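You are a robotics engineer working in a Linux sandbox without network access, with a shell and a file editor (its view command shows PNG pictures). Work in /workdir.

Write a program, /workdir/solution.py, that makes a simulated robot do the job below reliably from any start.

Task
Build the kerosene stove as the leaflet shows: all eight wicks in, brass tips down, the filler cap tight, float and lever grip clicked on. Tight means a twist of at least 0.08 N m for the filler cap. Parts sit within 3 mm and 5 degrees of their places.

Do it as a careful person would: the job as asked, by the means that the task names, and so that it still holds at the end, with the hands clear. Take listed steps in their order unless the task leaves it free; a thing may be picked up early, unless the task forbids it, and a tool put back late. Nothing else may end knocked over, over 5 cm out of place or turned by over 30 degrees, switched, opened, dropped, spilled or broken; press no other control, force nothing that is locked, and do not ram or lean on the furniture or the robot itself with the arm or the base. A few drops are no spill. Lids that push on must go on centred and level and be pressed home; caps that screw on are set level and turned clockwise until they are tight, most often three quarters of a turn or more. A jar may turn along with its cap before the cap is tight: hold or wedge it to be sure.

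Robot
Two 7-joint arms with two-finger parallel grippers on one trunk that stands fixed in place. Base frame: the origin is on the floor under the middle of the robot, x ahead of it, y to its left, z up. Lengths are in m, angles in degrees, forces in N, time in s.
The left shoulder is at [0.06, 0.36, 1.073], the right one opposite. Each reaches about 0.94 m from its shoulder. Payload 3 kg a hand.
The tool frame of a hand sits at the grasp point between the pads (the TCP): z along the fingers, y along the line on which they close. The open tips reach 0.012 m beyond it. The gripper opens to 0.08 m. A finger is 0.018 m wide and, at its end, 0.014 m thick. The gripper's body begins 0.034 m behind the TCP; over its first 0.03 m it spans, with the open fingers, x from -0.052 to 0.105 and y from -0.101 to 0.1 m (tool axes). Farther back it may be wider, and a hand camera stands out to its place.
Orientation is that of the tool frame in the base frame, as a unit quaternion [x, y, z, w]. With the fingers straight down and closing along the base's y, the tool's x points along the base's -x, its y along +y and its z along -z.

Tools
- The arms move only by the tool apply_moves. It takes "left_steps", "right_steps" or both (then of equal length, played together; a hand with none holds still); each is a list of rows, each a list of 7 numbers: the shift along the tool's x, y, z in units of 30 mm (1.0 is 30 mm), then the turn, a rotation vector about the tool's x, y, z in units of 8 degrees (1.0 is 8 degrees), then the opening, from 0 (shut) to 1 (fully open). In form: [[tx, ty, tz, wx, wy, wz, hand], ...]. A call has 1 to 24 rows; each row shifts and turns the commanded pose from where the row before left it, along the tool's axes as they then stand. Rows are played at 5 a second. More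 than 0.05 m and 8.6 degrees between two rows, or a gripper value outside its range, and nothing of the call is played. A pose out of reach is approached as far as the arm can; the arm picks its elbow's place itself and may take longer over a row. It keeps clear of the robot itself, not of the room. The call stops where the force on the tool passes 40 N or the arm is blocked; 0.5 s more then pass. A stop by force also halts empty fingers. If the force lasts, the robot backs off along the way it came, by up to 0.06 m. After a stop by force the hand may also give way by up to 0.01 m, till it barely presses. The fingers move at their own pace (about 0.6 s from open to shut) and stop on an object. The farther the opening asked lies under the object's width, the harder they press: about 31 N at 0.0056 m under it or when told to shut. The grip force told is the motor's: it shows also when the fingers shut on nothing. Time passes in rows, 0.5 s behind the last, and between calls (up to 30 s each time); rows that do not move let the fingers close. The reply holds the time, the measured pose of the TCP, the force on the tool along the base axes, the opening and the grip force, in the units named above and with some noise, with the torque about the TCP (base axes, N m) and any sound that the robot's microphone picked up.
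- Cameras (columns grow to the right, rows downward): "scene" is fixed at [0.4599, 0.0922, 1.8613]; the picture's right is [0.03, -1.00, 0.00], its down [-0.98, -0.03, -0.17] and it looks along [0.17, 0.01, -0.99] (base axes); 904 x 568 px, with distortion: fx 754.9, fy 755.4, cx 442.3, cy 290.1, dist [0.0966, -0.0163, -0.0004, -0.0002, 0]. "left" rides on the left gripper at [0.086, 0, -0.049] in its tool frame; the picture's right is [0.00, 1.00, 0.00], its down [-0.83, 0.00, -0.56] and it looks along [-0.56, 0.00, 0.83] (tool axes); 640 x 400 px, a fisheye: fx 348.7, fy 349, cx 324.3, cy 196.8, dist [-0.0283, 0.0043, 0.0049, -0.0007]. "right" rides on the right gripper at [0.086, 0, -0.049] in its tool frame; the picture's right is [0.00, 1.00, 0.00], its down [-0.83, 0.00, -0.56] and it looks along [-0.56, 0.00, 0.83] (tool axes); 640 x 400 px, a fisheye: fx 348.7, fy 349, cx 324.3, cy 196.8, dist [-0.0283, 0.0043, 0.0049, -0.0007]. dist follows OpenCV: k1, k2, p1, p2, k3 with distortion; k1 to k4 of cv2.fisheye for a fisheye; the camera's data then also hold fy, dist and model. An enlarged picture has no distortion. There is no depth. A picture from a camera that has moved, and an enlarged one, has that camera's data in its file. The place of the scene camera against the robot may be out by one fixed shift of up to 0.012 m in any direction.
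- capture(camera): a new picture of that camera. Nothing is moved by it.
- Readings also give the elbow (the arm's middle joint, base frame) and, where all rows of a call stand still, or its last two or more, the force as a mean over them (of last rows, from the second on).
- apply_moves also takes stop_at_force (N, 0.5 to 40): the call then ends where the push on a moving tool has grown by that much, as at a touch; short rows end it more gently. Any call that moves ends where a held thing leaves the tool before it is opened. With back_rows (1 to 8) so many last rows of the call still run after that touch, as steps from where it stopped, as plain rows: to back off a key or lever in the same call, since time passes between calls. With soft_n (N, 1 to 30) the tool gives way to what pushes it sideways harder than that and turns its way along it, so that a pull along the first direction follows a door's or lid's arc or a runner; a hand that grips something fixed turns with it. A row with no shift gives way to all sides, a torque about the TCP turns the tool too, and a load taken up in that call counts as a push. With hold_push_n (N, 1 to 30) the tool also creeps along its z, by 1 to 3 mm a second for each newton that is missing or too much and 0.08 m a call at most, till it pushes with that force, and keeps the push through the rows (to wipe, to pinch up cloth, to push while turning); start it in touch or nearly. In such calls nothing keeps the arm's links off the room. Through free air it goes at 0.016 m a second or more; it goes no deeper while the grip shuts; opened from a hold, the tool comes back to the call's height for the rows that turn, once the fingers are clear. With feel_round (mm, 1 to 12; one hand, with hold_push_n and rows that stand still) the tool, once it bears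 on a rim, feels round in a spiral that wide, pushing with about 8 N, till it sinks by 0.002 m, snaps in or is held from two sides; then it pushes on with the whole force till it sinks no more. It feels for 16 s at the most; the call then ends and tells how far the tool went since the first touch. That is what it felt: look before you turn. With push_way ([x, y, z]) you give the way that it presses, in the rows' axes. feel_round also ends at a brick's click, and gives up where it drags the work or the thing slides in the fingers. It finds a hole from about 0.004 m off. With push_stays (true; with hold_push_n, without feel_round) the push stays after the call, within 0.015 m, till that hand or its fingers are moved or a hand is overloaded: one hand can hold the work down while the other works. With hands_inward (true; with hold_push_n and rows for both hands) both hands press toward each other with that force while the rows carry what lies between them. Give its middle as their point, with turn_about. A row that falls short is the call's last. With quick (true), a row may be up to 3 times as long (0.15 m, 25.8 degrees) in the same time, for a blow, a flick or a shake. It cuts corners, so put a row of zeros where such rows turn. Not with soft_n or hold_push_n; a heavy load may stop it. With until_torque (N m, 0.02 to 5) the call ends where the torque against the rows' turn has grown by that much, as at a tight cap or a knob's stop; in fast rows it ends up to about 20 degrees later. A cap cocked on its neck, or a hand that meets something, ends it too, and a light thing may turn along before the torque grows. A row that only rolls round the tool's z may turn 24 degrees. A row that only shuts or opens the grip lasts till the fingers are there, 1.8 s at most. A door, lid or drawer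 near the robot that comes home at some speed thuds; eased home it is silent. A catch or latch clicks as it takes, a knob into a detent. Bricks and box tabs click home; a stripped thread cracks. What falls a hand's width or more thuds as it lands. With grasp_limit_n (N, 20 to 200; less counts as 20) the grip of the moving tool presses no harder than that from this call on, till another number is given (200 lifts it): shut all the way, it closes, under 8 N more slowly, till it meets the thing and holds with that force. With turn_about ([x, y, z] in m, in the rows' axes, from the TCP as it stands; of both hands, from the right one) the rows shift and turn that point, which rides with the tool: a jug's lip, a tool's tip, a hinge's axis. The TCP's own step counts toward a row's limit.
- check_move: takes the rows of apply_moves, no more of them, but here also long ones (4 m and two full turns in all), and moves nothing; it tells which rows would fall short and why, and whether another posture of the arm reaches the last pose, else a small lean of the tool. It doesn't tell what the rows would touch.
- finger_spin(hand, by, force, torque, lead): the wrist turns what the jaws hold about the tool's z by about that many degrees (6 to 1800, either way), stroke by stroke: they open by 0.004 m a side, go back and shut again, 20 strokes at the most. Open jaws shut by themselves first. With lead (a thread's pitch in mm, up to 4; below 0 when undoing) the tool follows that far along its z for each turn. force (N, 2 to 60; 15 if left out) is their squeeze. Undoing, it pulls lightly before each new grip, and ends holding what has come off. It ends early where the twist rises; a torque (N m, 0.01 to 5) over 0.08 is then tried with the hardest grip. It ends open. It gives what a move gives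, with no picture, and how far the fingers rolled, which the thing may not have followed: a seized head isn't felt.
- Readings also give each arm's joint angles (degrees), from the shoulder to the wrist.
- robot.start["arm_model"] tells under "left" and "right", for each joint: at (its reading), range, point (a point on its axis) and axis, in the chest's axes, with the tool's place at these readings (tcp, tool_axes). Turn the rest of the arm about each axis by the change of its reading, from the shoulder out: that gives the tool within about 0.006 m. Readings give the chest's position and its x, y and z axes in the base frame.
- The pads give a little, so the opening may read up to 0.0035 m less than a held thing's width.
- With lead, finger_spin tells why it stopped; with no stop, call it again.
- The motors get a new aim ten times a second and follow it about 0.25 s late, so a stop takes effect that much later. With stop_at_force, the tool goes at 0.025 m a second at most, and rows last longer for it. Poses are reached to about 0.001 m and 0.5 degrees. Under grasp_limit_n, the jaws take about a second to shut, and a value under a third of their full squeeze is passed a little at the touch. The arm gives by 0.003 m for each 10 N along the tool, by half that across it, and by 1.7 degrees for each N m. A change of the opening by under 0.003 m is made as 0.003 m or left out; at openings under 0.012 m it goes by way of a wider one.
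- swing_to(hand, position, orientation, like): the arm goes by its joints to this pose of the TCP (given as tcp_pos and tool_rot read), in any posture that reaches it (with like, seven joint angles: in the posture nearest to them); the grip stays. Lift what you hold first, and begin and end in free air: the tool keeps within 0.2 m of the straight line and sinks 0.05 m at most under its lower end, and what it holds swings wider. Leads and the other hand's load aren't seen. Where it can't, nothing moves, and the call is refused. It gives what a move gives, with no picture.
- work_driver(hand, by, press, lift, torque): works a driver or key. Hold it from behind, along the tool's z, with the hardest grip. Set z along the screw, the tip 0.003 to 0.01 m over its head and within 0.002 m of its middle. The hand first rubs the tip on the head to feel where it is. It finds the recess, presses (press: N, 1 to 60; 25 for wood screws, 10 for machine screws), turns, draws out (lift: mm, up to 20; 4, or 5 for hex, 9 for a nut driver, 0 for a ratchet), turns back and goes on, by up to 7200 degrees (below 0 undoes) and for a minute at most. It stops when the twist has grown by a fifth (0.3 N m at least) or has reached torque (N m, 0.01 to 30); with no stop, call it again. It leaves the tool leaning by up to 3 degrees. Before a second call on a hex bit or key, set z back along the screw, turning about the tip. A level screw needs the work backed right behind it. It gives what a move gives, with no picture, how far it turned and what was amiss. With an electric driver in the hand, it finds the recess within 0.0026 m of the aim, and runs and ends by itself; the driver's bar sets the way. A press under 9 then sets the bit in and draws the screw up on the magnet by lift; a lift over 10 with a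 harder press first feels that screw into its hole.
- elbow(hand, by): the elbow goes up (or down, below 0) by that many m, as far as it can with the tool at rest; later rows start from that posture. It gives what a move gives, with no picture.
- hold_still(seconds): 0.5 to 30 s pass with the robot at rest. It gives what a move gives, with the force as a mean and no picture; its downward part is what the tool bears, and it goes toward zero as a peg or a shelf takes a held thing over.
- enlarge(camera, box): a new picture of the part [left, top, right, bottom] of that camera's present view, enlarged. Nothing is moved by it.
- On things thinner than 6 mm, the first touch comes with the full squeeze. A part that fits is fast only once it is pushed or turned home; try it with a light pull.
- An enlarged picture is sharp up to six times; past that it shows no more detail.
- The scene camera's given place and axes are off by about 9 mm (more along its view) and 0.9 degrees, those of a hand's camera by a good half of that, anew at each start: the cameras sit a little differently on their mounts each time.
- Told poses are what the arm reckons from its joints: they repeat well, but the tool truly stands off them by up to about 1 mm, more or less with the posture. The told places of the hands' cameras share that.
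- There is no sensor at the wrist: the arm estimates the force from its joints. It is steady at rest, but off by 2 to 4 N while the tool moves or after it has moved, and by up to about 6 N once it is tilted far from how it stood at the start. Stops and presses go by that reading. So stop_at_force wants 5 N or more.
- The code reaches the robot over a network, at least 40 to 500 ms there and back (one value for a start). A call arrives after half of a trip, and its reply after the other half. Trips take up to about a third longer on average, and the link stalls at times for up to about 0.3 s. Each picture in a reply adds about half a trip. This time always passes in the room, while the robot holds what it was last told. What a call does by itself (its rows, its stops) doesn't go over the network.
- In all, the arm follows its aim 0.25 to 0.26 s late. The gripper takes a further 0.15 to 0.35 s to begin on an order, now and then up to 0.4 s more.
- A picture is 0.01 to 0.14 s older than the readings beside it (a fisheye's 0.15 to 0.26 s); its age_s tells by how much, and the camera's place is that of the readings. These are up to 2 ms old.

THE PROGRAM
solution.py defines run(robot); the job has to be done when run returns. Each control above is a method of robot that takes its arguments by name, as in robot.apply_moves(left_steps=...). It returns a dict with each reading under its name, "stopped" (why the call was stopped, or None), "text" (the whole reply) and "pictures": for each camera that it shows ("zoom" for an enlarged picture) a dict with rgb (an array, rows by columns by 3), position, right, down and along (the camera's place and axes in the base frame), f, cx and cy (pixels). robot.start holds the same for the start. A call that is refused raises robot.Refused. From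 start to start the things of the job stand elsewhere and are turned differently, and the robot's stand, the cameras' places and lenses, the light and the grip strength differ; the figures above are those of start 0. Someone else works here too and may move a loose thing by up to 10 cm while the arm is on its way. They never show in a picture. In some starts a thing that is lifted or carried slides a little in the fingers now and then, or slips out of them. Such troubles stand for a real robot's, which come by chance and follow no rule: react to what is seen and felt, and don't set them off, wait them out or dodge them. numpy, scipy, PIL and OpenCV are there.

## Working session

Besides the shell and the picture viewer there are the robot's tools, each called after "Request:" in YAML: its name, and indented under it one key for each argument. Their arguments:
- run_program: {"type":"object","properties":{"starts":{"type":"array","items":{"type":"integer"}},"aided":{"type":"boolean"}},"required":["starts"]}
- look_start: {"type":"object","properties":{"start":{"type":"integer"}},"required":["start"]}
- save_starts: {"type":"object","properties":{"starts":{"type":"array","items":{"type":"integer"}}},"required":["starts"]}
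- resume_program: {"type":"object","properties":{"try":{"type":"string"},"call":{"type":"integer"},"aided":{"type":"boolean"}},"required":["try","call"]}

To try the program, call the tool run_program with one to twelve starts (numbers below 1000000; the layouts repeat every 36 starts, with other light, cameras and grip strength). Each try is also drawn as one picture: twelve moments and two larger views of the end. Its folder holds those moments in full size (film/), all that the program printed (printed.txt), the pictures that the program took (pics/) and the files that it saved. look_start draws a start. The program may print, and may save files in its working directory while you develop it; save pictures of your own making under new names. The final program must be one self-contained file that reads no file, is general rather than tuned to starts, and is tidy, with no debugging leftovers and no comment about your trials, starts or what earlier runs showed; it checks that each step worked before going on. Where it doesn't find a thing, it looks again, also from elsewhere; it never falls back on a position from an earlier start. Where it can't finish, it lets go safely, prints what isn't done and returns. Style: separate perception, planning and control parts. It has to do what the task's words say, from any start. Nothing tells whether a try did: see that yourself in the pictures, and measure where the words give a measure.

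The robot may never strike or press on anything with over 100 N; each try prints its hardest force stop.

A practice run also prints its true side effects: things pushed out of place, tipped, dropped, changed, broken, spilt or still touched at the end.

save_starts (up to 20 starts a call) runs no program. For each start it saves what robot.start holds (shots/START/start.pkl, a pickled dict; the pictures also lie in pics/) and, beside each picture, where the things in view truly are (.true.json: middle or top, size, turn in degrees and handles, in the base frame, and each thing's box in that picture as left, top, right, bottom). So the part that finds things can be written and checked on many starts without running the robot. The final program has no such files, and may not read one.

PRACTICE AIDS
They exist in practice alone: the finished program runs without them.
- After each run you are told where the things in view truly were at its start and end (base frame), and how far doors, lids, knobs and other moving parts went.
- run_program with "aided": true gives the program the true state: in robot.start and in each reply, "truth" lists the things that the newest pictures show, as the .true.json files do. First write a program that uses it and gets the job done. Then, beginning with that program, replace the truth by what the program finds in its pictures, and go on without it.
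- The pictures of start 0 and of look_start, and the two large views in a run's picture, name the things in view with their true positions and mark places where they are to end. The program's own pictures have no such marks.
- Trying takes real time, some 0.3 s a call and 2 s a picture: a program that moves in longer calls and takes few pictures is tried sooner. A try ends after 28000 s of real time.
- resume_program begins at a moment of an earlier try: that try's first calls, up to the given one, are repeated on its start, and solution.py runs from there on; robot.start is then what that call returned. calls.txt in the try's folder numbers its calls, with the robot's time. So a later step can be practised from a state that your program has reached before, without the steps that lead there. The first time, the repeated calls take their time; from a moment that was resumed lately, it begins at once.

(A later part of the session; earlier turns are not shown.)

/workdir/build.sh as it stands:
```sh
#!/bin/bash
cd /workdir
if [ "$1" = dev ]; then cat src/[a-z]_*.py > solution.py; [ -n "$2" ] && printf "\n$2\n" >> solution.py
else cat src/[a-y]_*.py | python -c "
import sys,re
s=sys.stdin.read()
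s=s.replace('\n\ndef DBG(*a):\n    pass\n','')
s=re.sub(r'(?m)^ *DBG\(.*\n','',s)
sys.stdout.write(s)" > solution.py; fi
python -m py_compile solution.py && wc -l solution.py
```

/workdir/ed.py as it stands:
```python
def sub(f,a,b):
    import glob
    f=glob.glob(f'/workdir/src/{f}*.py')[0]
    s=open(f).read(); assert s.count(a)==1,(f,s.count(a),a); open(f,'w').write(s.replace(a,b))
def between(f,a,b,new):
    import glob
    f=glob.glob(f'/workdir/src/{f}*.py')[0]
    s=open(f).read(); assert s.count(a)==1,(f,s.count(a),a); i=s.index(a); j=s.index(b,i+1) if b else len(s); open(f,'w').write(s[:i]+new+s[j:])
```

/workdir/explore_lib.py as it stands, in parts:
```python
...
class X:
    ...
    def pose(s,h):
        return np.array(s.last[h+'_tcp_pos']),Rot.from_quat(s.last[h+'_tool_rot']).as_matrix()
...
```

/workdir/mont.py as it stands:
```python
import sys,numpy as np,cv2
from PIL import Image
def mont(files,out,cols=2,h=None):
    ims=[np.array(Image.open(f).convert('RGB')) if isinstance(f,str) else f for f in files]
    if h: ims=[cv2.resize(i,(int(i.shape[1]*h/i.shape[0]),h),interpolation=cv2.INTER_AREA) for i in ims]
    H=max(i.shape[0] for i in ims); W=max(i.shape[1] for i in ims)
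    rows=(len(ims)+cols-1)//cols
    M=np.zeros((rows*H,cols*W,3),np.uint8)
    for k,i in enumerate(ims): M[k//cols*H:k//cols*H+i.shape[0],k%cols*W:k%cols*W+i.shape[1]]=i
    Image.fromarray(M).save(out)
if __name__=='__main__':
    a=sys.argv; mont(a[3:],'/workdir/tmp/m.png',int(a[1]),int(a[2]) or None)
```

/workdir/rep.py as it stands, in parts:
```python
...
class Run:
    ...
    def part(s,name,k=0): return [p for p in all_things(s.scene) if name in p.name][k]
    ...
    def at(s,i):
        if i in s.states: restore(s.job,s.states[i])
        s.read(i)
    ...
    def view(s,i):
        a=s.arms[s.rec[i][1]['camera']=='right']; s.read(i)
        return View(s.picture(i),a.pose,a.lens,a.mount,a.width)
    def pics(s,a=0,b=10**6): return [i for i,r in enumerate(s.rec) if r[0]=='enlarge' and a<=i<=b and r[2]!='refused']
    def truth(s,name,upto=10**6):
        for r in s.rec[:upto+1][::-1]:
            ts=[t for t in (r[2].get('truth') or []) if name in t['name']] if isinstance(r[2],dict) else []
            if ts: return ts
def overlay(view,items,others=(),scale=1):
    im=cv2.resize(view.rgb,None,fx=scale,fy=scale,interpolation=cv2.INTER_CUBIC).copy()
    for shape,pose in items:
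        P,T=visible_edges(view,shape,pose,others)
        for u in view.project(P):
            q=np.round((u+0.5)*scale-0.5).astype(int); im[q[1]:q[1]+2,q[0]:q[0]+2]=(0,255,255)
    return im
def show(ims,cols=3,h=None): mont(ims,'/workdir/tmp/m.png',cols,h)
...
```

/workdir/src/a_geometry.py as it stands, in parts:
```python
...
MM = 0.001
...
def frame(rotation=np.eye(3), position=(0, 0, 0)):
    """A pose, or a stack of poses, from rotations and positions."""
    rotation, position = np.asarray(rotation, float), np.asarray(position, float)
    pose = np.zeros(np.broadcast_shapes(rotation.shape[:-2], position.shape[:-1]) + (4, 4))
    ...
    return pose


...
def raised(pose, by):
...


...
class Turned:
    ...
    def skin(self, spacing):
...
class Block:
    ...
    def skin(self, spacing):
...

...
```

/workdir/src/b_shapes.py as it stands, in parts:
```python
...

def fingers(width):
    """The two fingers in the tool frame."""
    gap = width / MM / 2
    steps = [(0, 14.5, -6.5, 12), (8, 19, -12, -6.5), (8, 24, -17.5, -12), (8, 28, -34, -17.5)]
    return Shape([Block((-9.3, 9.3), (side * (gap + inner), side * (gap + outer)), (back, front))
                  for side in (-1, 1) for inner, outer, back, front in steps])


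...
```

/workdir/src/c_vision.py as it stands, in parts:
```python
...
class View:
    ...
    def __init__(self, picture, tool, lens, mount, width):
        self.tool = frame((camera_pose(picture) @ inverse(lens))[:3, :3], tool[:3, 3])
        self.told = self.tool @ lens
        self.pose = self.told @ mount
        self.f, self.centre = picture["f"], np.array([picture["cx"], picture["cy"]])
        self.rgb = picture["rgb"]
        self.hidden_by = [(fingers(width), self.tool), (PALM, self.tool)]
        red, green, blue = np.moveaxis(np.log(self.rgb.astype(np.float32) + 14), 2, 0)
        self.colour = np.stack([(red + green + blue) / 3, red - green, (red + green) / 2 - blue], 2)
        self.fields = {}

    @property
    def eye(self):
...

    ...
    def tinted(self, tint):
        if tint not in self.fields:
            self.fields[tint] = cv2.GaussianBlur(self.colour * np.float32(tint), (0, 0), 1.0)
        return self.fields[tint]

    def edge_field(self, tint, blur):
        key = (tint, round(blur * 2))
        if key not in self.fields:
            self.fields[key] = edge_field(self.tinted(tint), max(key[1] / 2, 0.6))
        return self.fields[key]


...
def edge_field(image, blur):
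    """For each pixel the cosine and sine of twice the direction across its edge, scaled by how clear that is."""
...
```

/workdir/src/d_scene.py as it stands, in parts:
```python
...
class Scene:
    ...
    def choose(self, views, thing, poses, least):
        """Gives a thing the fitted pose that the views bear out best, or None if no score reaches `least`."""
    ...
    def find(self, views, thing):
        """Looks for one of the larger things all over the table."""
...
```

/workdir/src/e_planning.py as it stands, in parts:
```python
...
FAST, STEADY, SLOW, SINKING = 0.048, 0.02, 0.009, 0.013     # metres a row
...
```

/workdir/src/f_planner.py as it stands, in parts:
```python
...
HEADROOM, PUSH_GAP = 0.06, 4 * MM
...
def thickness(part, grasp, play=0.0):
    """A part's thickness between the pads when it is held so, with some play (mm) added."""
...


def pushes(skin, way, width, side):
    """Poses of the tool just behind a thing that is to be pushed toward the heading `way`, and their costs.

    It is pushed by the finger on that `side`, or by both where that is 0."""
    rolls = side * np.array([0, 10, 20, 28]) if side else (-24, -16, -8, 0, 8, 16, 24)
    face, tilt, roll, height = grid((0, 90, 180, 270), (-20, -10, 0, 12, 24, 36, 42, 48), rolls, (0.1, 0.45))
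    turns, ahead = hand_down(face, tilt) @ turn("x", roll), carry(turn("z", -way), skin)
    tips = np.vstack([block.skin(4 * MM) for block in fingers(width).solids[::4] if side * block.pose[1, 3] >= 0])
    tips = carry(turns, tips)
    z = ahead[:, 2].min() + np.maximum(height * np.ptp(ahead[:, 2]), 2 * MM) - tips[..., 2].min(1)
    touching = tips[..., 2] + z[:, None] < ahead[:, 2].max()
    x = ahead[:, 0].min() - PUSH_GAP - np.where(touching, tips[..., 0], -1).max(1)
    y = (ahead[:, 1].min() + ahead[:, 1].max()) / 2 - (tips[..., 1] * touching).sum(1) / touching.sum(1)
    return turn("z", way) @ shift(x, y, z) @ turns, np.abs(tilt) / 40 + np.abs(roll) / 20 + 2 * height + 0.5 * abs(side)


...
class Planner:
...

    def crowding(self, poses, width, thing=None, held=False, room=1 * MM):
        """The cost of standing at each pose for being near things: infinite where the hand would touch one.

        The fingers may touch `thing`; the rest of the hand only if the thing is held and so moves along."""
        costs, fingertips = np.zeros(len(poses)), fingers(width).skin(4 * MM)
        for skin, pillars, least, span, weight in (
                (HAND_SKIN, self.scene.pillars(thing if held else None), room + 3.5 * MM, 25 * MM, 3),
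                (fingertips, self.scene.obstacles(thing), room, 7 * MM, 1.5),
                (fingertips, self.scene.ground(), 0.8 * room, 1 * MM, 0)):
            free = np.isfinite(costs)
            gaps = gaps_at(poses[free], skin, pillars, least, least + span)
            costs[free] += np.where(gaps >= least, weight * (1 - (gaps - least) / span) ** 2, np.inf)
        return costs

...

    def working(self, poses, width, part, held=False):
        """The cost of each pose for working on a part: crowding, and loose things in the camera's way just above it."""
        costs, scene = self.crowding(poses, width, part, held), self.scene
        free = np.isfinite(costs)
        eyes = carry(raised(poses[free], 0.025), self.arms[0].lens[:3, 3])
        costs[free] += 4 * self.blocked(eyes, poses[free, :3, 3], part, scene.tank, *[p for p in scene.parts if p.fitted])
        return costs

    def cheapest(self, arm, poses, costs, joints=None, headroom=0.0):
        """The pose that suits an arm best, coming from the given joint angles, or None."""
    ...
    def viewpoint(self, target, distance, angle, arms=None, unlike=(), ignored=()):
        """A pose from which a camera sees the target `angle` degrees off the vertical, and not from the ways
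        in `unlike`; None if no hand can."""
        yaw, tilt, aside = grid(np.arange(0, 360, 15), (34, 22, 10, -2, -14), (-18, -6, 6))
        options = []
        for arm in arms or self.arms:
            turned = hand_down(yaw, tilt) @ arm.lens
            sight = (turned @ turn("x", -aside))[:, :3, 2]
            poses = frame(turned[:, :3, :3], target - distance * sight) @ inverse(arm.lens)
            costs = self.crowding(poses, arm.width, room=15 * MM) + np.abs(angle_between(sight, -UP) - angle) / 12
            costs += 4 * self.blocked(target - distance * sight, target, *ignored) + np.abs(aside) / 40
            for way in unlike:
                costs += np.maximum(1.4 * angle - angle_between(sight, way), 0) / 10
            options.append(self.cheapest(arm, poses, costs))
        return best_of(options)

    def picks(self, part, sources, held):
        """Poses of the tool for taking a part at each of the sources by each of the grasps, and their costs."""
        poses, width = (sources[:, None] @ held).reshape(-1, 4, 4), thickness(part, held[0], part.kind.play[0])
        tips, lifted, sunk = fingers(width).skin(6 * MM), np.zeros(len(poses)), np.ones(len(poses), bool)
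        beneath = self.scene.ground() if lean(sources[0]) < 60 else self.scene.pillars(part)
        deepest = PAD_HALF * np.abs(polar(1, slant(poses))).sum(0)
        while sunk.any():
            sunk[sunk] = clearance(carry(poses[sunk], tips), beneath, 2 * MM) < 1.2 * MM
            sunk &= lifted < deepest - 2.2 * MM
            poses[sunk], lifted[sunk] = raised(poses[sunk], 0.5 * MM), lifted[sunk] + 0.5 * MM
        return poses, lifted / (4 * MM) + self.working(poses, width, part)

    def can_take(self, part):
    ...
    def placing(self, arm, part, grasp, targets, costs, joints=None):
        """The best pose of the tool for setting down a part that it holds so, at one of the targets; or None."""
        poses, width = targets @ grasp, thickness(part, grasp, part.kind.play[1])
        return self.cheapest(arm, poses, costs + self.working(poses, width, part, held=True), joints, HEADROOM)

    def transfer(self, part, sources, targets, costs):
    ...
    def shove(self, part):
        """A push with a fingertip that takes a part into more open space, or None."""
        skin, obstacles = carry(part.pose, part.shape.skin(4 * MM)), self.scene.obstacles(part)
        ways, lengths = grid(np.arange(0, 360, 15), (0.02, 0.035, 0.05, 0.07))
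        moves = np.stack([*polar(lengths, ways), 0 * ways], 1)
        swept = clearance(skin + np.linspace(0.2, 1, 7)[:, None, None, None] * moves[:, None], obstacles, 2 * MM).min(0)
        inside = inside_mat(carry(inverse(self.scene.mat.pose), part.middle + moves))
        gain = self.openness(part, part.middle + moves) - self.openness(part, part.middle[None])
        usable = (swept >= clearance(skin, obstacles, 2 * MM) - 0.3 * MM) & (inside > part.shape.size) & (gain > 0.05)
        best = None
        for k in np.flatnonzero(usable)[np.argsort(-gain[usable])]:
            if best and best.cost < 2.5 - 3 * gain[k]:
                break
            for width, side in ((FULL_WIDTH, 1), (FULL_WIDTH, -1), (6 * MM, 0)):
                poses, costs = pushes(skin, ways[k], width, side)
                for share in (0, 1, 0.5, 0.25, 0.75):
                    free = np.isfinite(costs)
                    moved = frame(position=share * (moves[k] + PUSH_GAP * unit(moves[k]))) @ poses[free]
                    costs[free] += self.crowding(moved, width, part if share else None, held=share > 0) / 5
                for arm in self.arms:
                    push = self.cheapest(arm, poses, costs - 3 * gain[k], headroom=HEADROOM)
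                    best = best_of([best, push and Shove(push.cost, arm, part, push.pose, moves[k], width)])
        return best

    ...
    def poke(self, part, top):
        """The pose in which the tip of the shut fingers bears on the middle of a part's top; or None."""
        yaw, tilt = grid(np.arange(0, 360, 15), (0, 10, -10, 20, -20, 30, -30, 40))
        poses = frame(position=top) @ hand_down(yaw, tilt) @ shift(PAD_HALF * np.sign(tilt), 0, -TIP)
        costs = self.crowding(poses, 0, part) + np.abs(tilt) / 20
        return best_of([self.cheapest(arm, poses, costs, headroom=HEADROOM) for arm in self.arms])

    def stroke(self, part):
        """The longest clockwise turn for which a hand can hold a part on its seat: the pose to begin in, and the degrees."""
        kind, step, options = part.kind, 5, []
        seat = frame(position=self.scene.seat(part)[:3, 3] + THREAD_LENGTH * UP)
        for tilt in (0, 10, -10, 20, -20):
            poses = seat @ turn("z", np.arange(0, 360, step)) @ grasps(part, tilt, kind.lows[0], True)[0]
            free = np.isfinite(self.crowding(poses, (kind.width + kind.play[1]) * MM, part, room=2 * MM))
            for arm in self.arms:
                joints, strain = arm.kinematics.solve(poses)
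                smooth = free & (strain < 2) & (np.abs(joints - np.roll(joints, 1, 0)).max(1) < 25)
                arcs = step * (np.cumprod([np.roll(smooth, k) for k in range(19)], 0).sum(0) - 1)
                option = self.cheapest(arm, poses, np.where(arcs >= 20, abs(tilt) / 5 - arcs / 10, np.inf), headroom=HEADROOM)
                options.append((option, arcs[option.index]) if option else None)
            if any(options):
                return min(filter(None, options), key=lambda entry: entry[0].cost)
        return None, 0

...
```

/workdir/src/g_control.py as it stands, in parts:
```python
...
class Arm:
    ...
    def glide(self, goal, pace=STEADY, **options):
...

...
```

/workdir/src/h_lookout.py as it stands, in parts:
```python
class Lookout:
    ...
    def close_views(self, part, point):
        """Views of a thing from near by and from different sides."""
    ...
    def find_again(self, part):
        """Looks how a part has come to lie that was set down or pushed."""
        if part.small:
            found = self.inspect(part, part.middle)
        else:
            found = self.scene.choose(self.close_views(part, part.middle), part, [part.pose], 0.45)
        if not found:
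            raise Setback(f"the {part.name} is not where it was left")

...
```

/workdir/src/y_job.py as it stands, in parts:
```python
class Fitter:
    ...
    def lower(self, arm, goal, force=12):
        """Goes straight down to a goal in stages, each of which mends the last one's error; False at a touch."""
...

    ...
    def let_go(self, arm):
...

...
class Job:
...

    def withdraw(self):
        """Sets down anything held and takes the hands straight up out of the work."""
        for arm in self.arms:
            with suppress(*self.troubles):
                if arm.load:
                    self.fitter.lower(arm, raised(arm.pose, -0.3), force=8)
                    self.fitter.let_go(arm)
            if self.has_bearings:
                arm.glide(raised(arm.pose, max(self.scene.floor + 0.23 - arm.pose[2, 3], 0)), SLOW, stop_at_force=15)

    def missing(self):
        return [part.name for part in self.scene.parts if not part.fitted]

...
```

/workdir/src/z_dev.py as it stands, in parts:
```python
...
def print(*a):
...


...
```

```bash
cd /workdir; python - <<'EOF'
from rep import *
R=Run('020_start98')
last=None
for i,r in enumerate(R.rec[:430]):
    ts=[t['centre'] for t in (r[2].get('truth') or []) if 'wick' in t['name']] if isinstance(r[2],dict) else []
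    if len(ts)==8:
        w=np.array(ts).mean(0).round(4)
        if last is None or np.abs(w-last).max()>0.0002: print(i,w*1e3)
        last=w
EOF
grep -n "^  \(19[0-9]\|20[0-9]\|21[0-9]\) " runs/020_start98/log.txt | cut -c1-220
```

```text
0 [490.  75. 797.]
203 [490.  76. 797.]
184:  191 enlar l {'box': [260, 92, 383, 216]}    
188:  192 apply l  n1 t482.3 [0.5404, 0.0149, 0.8784] yaw105 tilt-2 q[28, 22, 8, 120, -2, 36, -38] F[0.7, 3.7, 1.1] Tz-0.1 w0.0374   cpu11.3
189:  194 apply l  n8 t485.7 [0.539, 0.0084, 0.854] yaw150 tilt20 q[36, 35, 0, 99, 2, 66, 5] F[0.0, 1.7, -0.2] Tz0.1 w0.0374   
190:  195 apply l  n6 t487.9 [0.5388, 0.0087, 0.8058] yaw150 tilt20 q[36, 40, 0, 99, 2, 62, 5] F[0.1, 3.0, -0.7] Tz0.25 w0.0374   
191:  197 enlar l {'box': [254, 207, 389, 342]}    
193:  198 apply l {'stop_at_force': 12} n1 t491.9 [0.5406, 0.0082, 0.8022] yaw150 tilt20 q[35, 40, 1, 98, 2, 62, 4] F[1.1, 1.5, 1.4] Tz0.13 w0.0374   
194:  199 apply l {'stop_at_force': 12} n3 t493.6 [0.5398, 0.0092, 0.7914] yaw150 tilt20 q[35, 42, 1, 98, 2, 61, 4] F[1.9, 2.1, 0.4] Tz0.26 w0.0374   
195:  200 apply l {'stop_at_force': 12} n3 t495.3 [0.5399, 0.0084, 0.7819] yaw149 tilt20 q[35, 42, 1, 98, 2, 59, 4] F[0.4, 0.4, 0.8] Tz0.08 w0.0374   
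196:  201 apply l {'stop_at_force': 12} n3 t497.0 [0.541, 0.0088, 0.7762] yaw150 tilt20 q[35, 43, 0, 98, 2, 59, 4] F[1.0, 1.9, 1.1] Tz0.19 w0.0374   
197:  202 apply l  n1 t498.6 [0.5383, 0.0049, 0.7765] yaw150 tilt20 q[36, 43, 1, 98, 2, 59, 5] F[-5.1, -4.9, 1.5] Tz0.17 w0.022   
198:  203 apply l  n9 t501.5 [0.5406, 0.0083, 0.8698] yaw150 tilt20 q[35, 34, 1, 99, 1, 68, 5] F[0.5, 1.8, 0.4] Tz0.12 w0.022   
199:  205 apply l  n1 t503.5 [0.5407, 0.0082, 0.873] yaw150 tilt20 q[35, 33, 1, 99, 1, 68, 5] F[0.4, 2.0, 0.6] Tz0.12 w0.022   
200:  206 apply l  n11 t506.8 [0.6972, -0.0292, 0.8724] yaw-140 tilt20 q[30, 56, -4, 62, 23, 73, 58] F[2.5, 3.1, 0.3] Tz0.11 w0.022   
201:  207 apply l {'stop_at_force': 15} n3 t508.5 [0.6976, -0.0292, 0.8608] yaw-140 tilt20 q[30, 57, -4, 62, 23, 72, 58] F[0.9, 0.9, 2.2] Tz0.19 w0.022   
202:  209 enlar l {'box': [41, 0, 505, 360]}    
204:  210 enlar l {'box': [238, 233, 399, 394]}    
205:  212 enlar r {'box': [243, 105, 404, 266]}    
206:  213 enlar r {'box': [310, 219, 339, 247]}    
209:  214 apply l {'stop_at_force': 12} n1 t518.9 [0.6981, -0.0297, 0.8575] yaw-140 tilt19 q[30, 57, -5, 62, 23, 71, 58] F[1.5, 1.0, 1.8] Tz0.04 w0.022   cpu1.0
210:  215 apply l {'stop_at_force': 12} n3 t520.5 [0.6976, -0.0301, 0.8464] yaw-140 tilt19 q[30, 57, -4, 62, 23, 70, 58] F[0.4, -0.2, 1.9] Tz0.14 w0.022   
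211:  216 apply l {'stop_at_force': 12} n3 t522.3 [0.6969, -0.0295, 0.8412] yaw-140 tilt19 q[30, 58, -4, 63, 23, 69, 58] F[2.3, 1.3, 0.5] Tz0.12 w0.022   
212:  217 apply l {'stop_at_force': 12} n3 t523.9 [0.6976, -0.0298, 0.8366] yaw-140 tilt19 q[30, 58, -4, 62, 23, 69, 58] F[-0.4, 1.2, 1.2] Tz0.23 w0.022   
213:  219 apply l  n2 t526.9 [0.6975, -0.03, 0.8346] yaw-140 tilt19 q[30, 59, -4, 61, 23, 69, 58] F[-1.8, 1.0, 2.2] Tz0.21 w0.022   
```

```bash
cd /workdir; cat ed.py; python - <<'EOF'
from ed import *
sub('c','''        self.fields = {}

''','''        self.fields = {}        # worked out for one tint at a time

''')
sub('c','''            self.fields[tint] = cv2.GaussianBlur(self.colour * np.float32(tint), (0, 0), 1.0)
''','''            self.fields = {tint: cv2.GaussianBlur(self.colour * np.float32(tint), (0, 0), 1.0)}
''')
sub('c','''        key = (tint, round(blur * 2))
        if key not in self.fields:
            self.fields[key] = edge_field(self.tinted(tint), max(key[1] / 2, 0.6))
        return self.fields[key]
''','''        image, blur = self.tinted(tint), max(round(blur * 2) / 2, 0.6)
        if blur not in self.fields:
            self.fields[blur] = edge_field(image, blur)
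        return self.fields[blur]
''')
sub('b','''def fingers(width):
    """The two fingers in the tool frame."""
    gap = width / MM / 2
''','''def fingers(width, stroke=0.0):
    """The two fingers in the tool frame, with the room that they take in shutting by `stroke`."""
    gap, shut = width / MM / 2, (width - stroke) / MM / 2
''')
sub('b','(side * (gap + inner), side * (gap + outer))','(side * (shut + inner), side * (gap + outer))')
sub('f','def crowding(self, poses, width, thing=None, held=False, room=1 * MM):','def crowding(self, poses, jaws, thing=None, held=False, room=1 * MM):')
sub('f','np.zeros(len(poses)), fingers(width).skin(4 * MM)','np.zeros(len(poses)), jaws.skin(4 * MM)')
sub('f','def working(self, poses, width, part, held=False):','def working(self, poses, jaws, part, held=False):')
sub('f','self.crowding(poses, width, part, held), self.scene','self.crowding(poses, jaws, part, held), self.scene')
sub('f','self.crowding(poses, arm.width, room=15 * MM)','self.crowding(poses, fingers(arm.width), room=15 * MM)')
sub('f','''        poses, width = (sources[:, None] @ held).reshape(-1, 4, 4), thickness(part, held[0], part.kind.play[0])
        tips, lifted, sunk = fingers(width).skin(6 * MM), np.zeros(len(poses)), np.ones(len(poses), bool)
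''','''        poses, jaws = (sources[:, None] @ held).reshape(-1, 4, 4), jaws_round(part, held[0], part.kind.play[0])
        tips, lifted, sunk = jaws.skin(6 * MM), np.zeros(len(poses)), np.ones(len(poses), bool)
''')
sub('f','self.working(poses, width, part)\n','self.working(poses, jaws, part)\n')
sub('f','''        poses, width = targets @ grasp, thickness(part, grasp, part.kind.play[1])
        return self.cheapest(arm, poses, costs + self.working(poses, width, part, held=True), joints, HEADROOM)
''','''        poses, jaws = targets @ grasp, jaws_round(part, grasp, part.kind.play[1])
        return self.cheapest(arm, poses, costs + self.working(poses, jaws, part, held=True), joints, HEADROOM)
''')
sub('f','self.crowding(moved, width, part if','self.crowding(moved, fingers(width), part if')
sub('f','self.crowding(poses, 0, part)','self.crowding(poses, fingers(0), part)')
sub('f','self.crowding(poses, (kind.width + kind.play[1]) * MM, part, room=2 * MM)','self.crowding(poses, jaws_round(part, np.eye(4), kind.play[1]), part, room=2 * MM)')
sub('f','''def pushes(skin''','''def jaws_round(part, grasp, play):
    """The room that the fingers take while they shut on a part from that much play (mm)."""
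    return fingers(thickness(part, grasp, play), play * MM)


def pushes(skin''')
between('y','    def withdraw(self):','    def missing(self):','''    def withdraw(self):
        """Sets down anything held and takes the hands straight up out of the work."""
        for arm in 2 * self.arms:
            with suppress(*self.troubles):
                if arm.load:
                    self.fitter.lower(arm, raised(arm.pose, -0.3), force=8)
                    self.fitter.let_go(arm)
                if self.has_bearings and arm.pose[2, 3] < self.scene.floor + 0.22:
                    arm.glide(raised(arm.pose, self.scene.floor + 0.23 - arm.pose[2, 3]), SLOW, stop_at_force=15)

''')
EOF
grep -n "def withdraw" -A16 src/y_job.py
python - <<'EOF'
from rep import *
R=Run('020_start98'); print(R.pics(120,165))
EOF
grep -n "FOUND pot stand \[0.14" -B14 runs/020_start98/log.txt | cut -c1-200
```

```text
def sub(f,a,b):
    import glob
    f=glob.glob(f'/workdir/src/{f}*.py')[0]
    s=open(f).read(); assert s.count(a)==1,(f,s.count(a),a); open(f,'w').write(s.replace(a,b))
def between(f,a,b,new):
    import glob
    f=glob.glob(f'/workdir/src/{f}*.py')[0]
    s=open(f).read(); assert s.count(a)==1,(f,s.count(a),a); i=s.index(a); j=s.index(b,i+1) if b else len(s); open(f,'w').write(s[:i]+new+s[j:])
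249:    def withdraw(self):
250-        """Sets down anything held and takes the hands straight up out of the work."""
251-        for arm in 2 * self.arms:
252-            with suppress(*self.troubles):
253-                if arm.load:
254-                    self.fitter.lower(arm, raised(arm.pose, -0.3), force=8)
255-                    self.fitter.let_go(arm)
256-                if self.has_bearings and arm.pose[2, 3] < self.scene.floor + 0.22:
257-                    arm.glide(raised(arm.pose, self.scene.floor + 0.23 - arm.pose[2, 3]), SLOW, stop_at_force=15)
258-
259-    def missing(self):
260-        return [part.name for part in self.scene.parts if not part.fitted]
261-
262-    def build(self):
263-        patience, fewest = PATIENCE, len(self.missing())
264-        while self.missing() and patience > 0:
265-            try:
[121, 122, 131, 135, 141, 142, 143, 147, 148, 154, 155, 156, 160, 161]
109-  119 enlar l {'box': [233, 0, 640, 400]}    
110-  121 enlar r {'box': [244, 106, 405, 267]}    
111-  122 enlar r {'box': [359, 220, 458, 319]}    
112-  LIKELIEST [0.62, 0.74, 0.74]
113-HELD pot stand 0.74 (2,) moved [-1.4, -0.6, -0.0] by 0.3 yaw 0.6 [true1: err [-0.8, -1.5, -0.9] tilt 0 vs 0.2]
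114-  123 apply l {'stop_at_force': 12} n3 t306.1 [0.5934, 0.3722, 0.893] yaw59 tilt-0 q[4, 13, -5, 130, 2, 36, -123] F[0.4, 1.2, -1.5] Tz-0.02 w0.0461   cpu2.2
115-  124 apply l {'stop_at_force': 12} n1 t307.3 [0.5939, 0.3721, 0.8884] yaw59 tilt0 q[4, 14, -5, 130, 2, 36, -123] F[2.4, 2.6, -3.6] Tz0.04 w0.0461   
116-  125 apply l {'stop_at_force': 12} n3 t309.1 [0.5936, 0.3718, 0.8832] yaw59 tilt0 q[4, 15, -5, 131, 2, 35, -123] F[-0.8, 3.2, -3.9] Tz0.04 w0.0461   
117-  126 apply l  n1 t310.9 [0.5937, 0.3718, 0.8836] yaw59 tilt0 q[4, 14, -5, 131, 2, 35, -123] F[0.2, 1.3, -0.2] Tz-0.04 w0.056   
118-  127 apply l  n5 t312.9 [0.5934, 0.372, 0.9221] yaw59 tilt0 q[4, 10, -5, 130, 1, 40, -123] F[0.3, 0.3, -1.7] Tz-0.01 w0.056   
119-  129 apply l  n6 t316.4 [0.6521, 0.4233, 1.0739] yaw90 tilt-2 q[1, 8, -8, 108, 4, 64, -98] F[1.8, 0.2, -1.1] Tz-0.07 w0.056   
120-  131 enlar l {'box': [188, 24, 461, 297]}    
121-  133 apply l  n13 t323.9 [0.75, 0.3358, 1.0564] yaw-0 tilt10 q[-2, 20, 4, 96, -2, 54, -177] F[-0.8, 2.5, 1.5] Tz-0.16 w0.056   
122-  135 enlar l {'box': [187, 94, 462, 369]}    
123:FOUND pot stand [0.14] [0] None 
```

```bash
cd /workdir; python - <<'EOF'
from rep import *
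R=Run('020_start98'); R.at(135); V=[R.view(131),R.view(135)]; p=R.part('stand')
print(R.truth('stand',135)[0]['centre'],R.truth('stand',135)[0]['tilt'])
print(R.scene.find(V,p))
show([overlay(v,[(p.shape,p.pose)]) for v in V] if p.pose is not None else [v.rgb for v in V],2)
EOF
```

```text
[0.656, 0.343, 0.814] 5
FOUND pot stand [0.89, 0.09, 0.09, 0.08, 0.22, 0.16] [5, 0, 0, 0, 2, 0] [655.51, 341.51, 813.37] 
True
```

```bash
cd /workdir; python - <<'EOF'
from ed import *
sub('h','''            found = self.scene.choose(self.close_views(part, part.middle), part, [part.pose], 0.45)
''','''            views = self.close_views(part, part.middle)
            found = self.scene.choose(views, part, [part.pose], 0.45) or self.scene.find(views, part)
''')
EOF
timeout 500 python t5.py 2 3 11 26 33; ./build.sh dev
```

```text
2 38s lever* l2 13s | lever l5 | SHOVE float [-49 -49] | float* r5 9s | float r9 | arc60 
3 41s float* r3 | float r8 | SHOVE fille [20  0] | SHOVE fille [19  5] | SHOVE fille [ 9 34] | pot s* l0 | SHOVE fille [49 49] | arc60 
11 36s SHOVE float [-68 -18] | float* r6 22s | float r9 | arc60 
26 37s pot s* l0 12s | SHOVE lever [  0 -50] | SHOVE lever [ -9 -34] | SHOVE lever [-35 -61] | arc60 
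33 54s pot s* r0 22s | SHOVE lever [ -9 -34] 10s | SHOVE lever [-35 -61] | float* r4 | float r8 | arc60 
2192 solution.py
```

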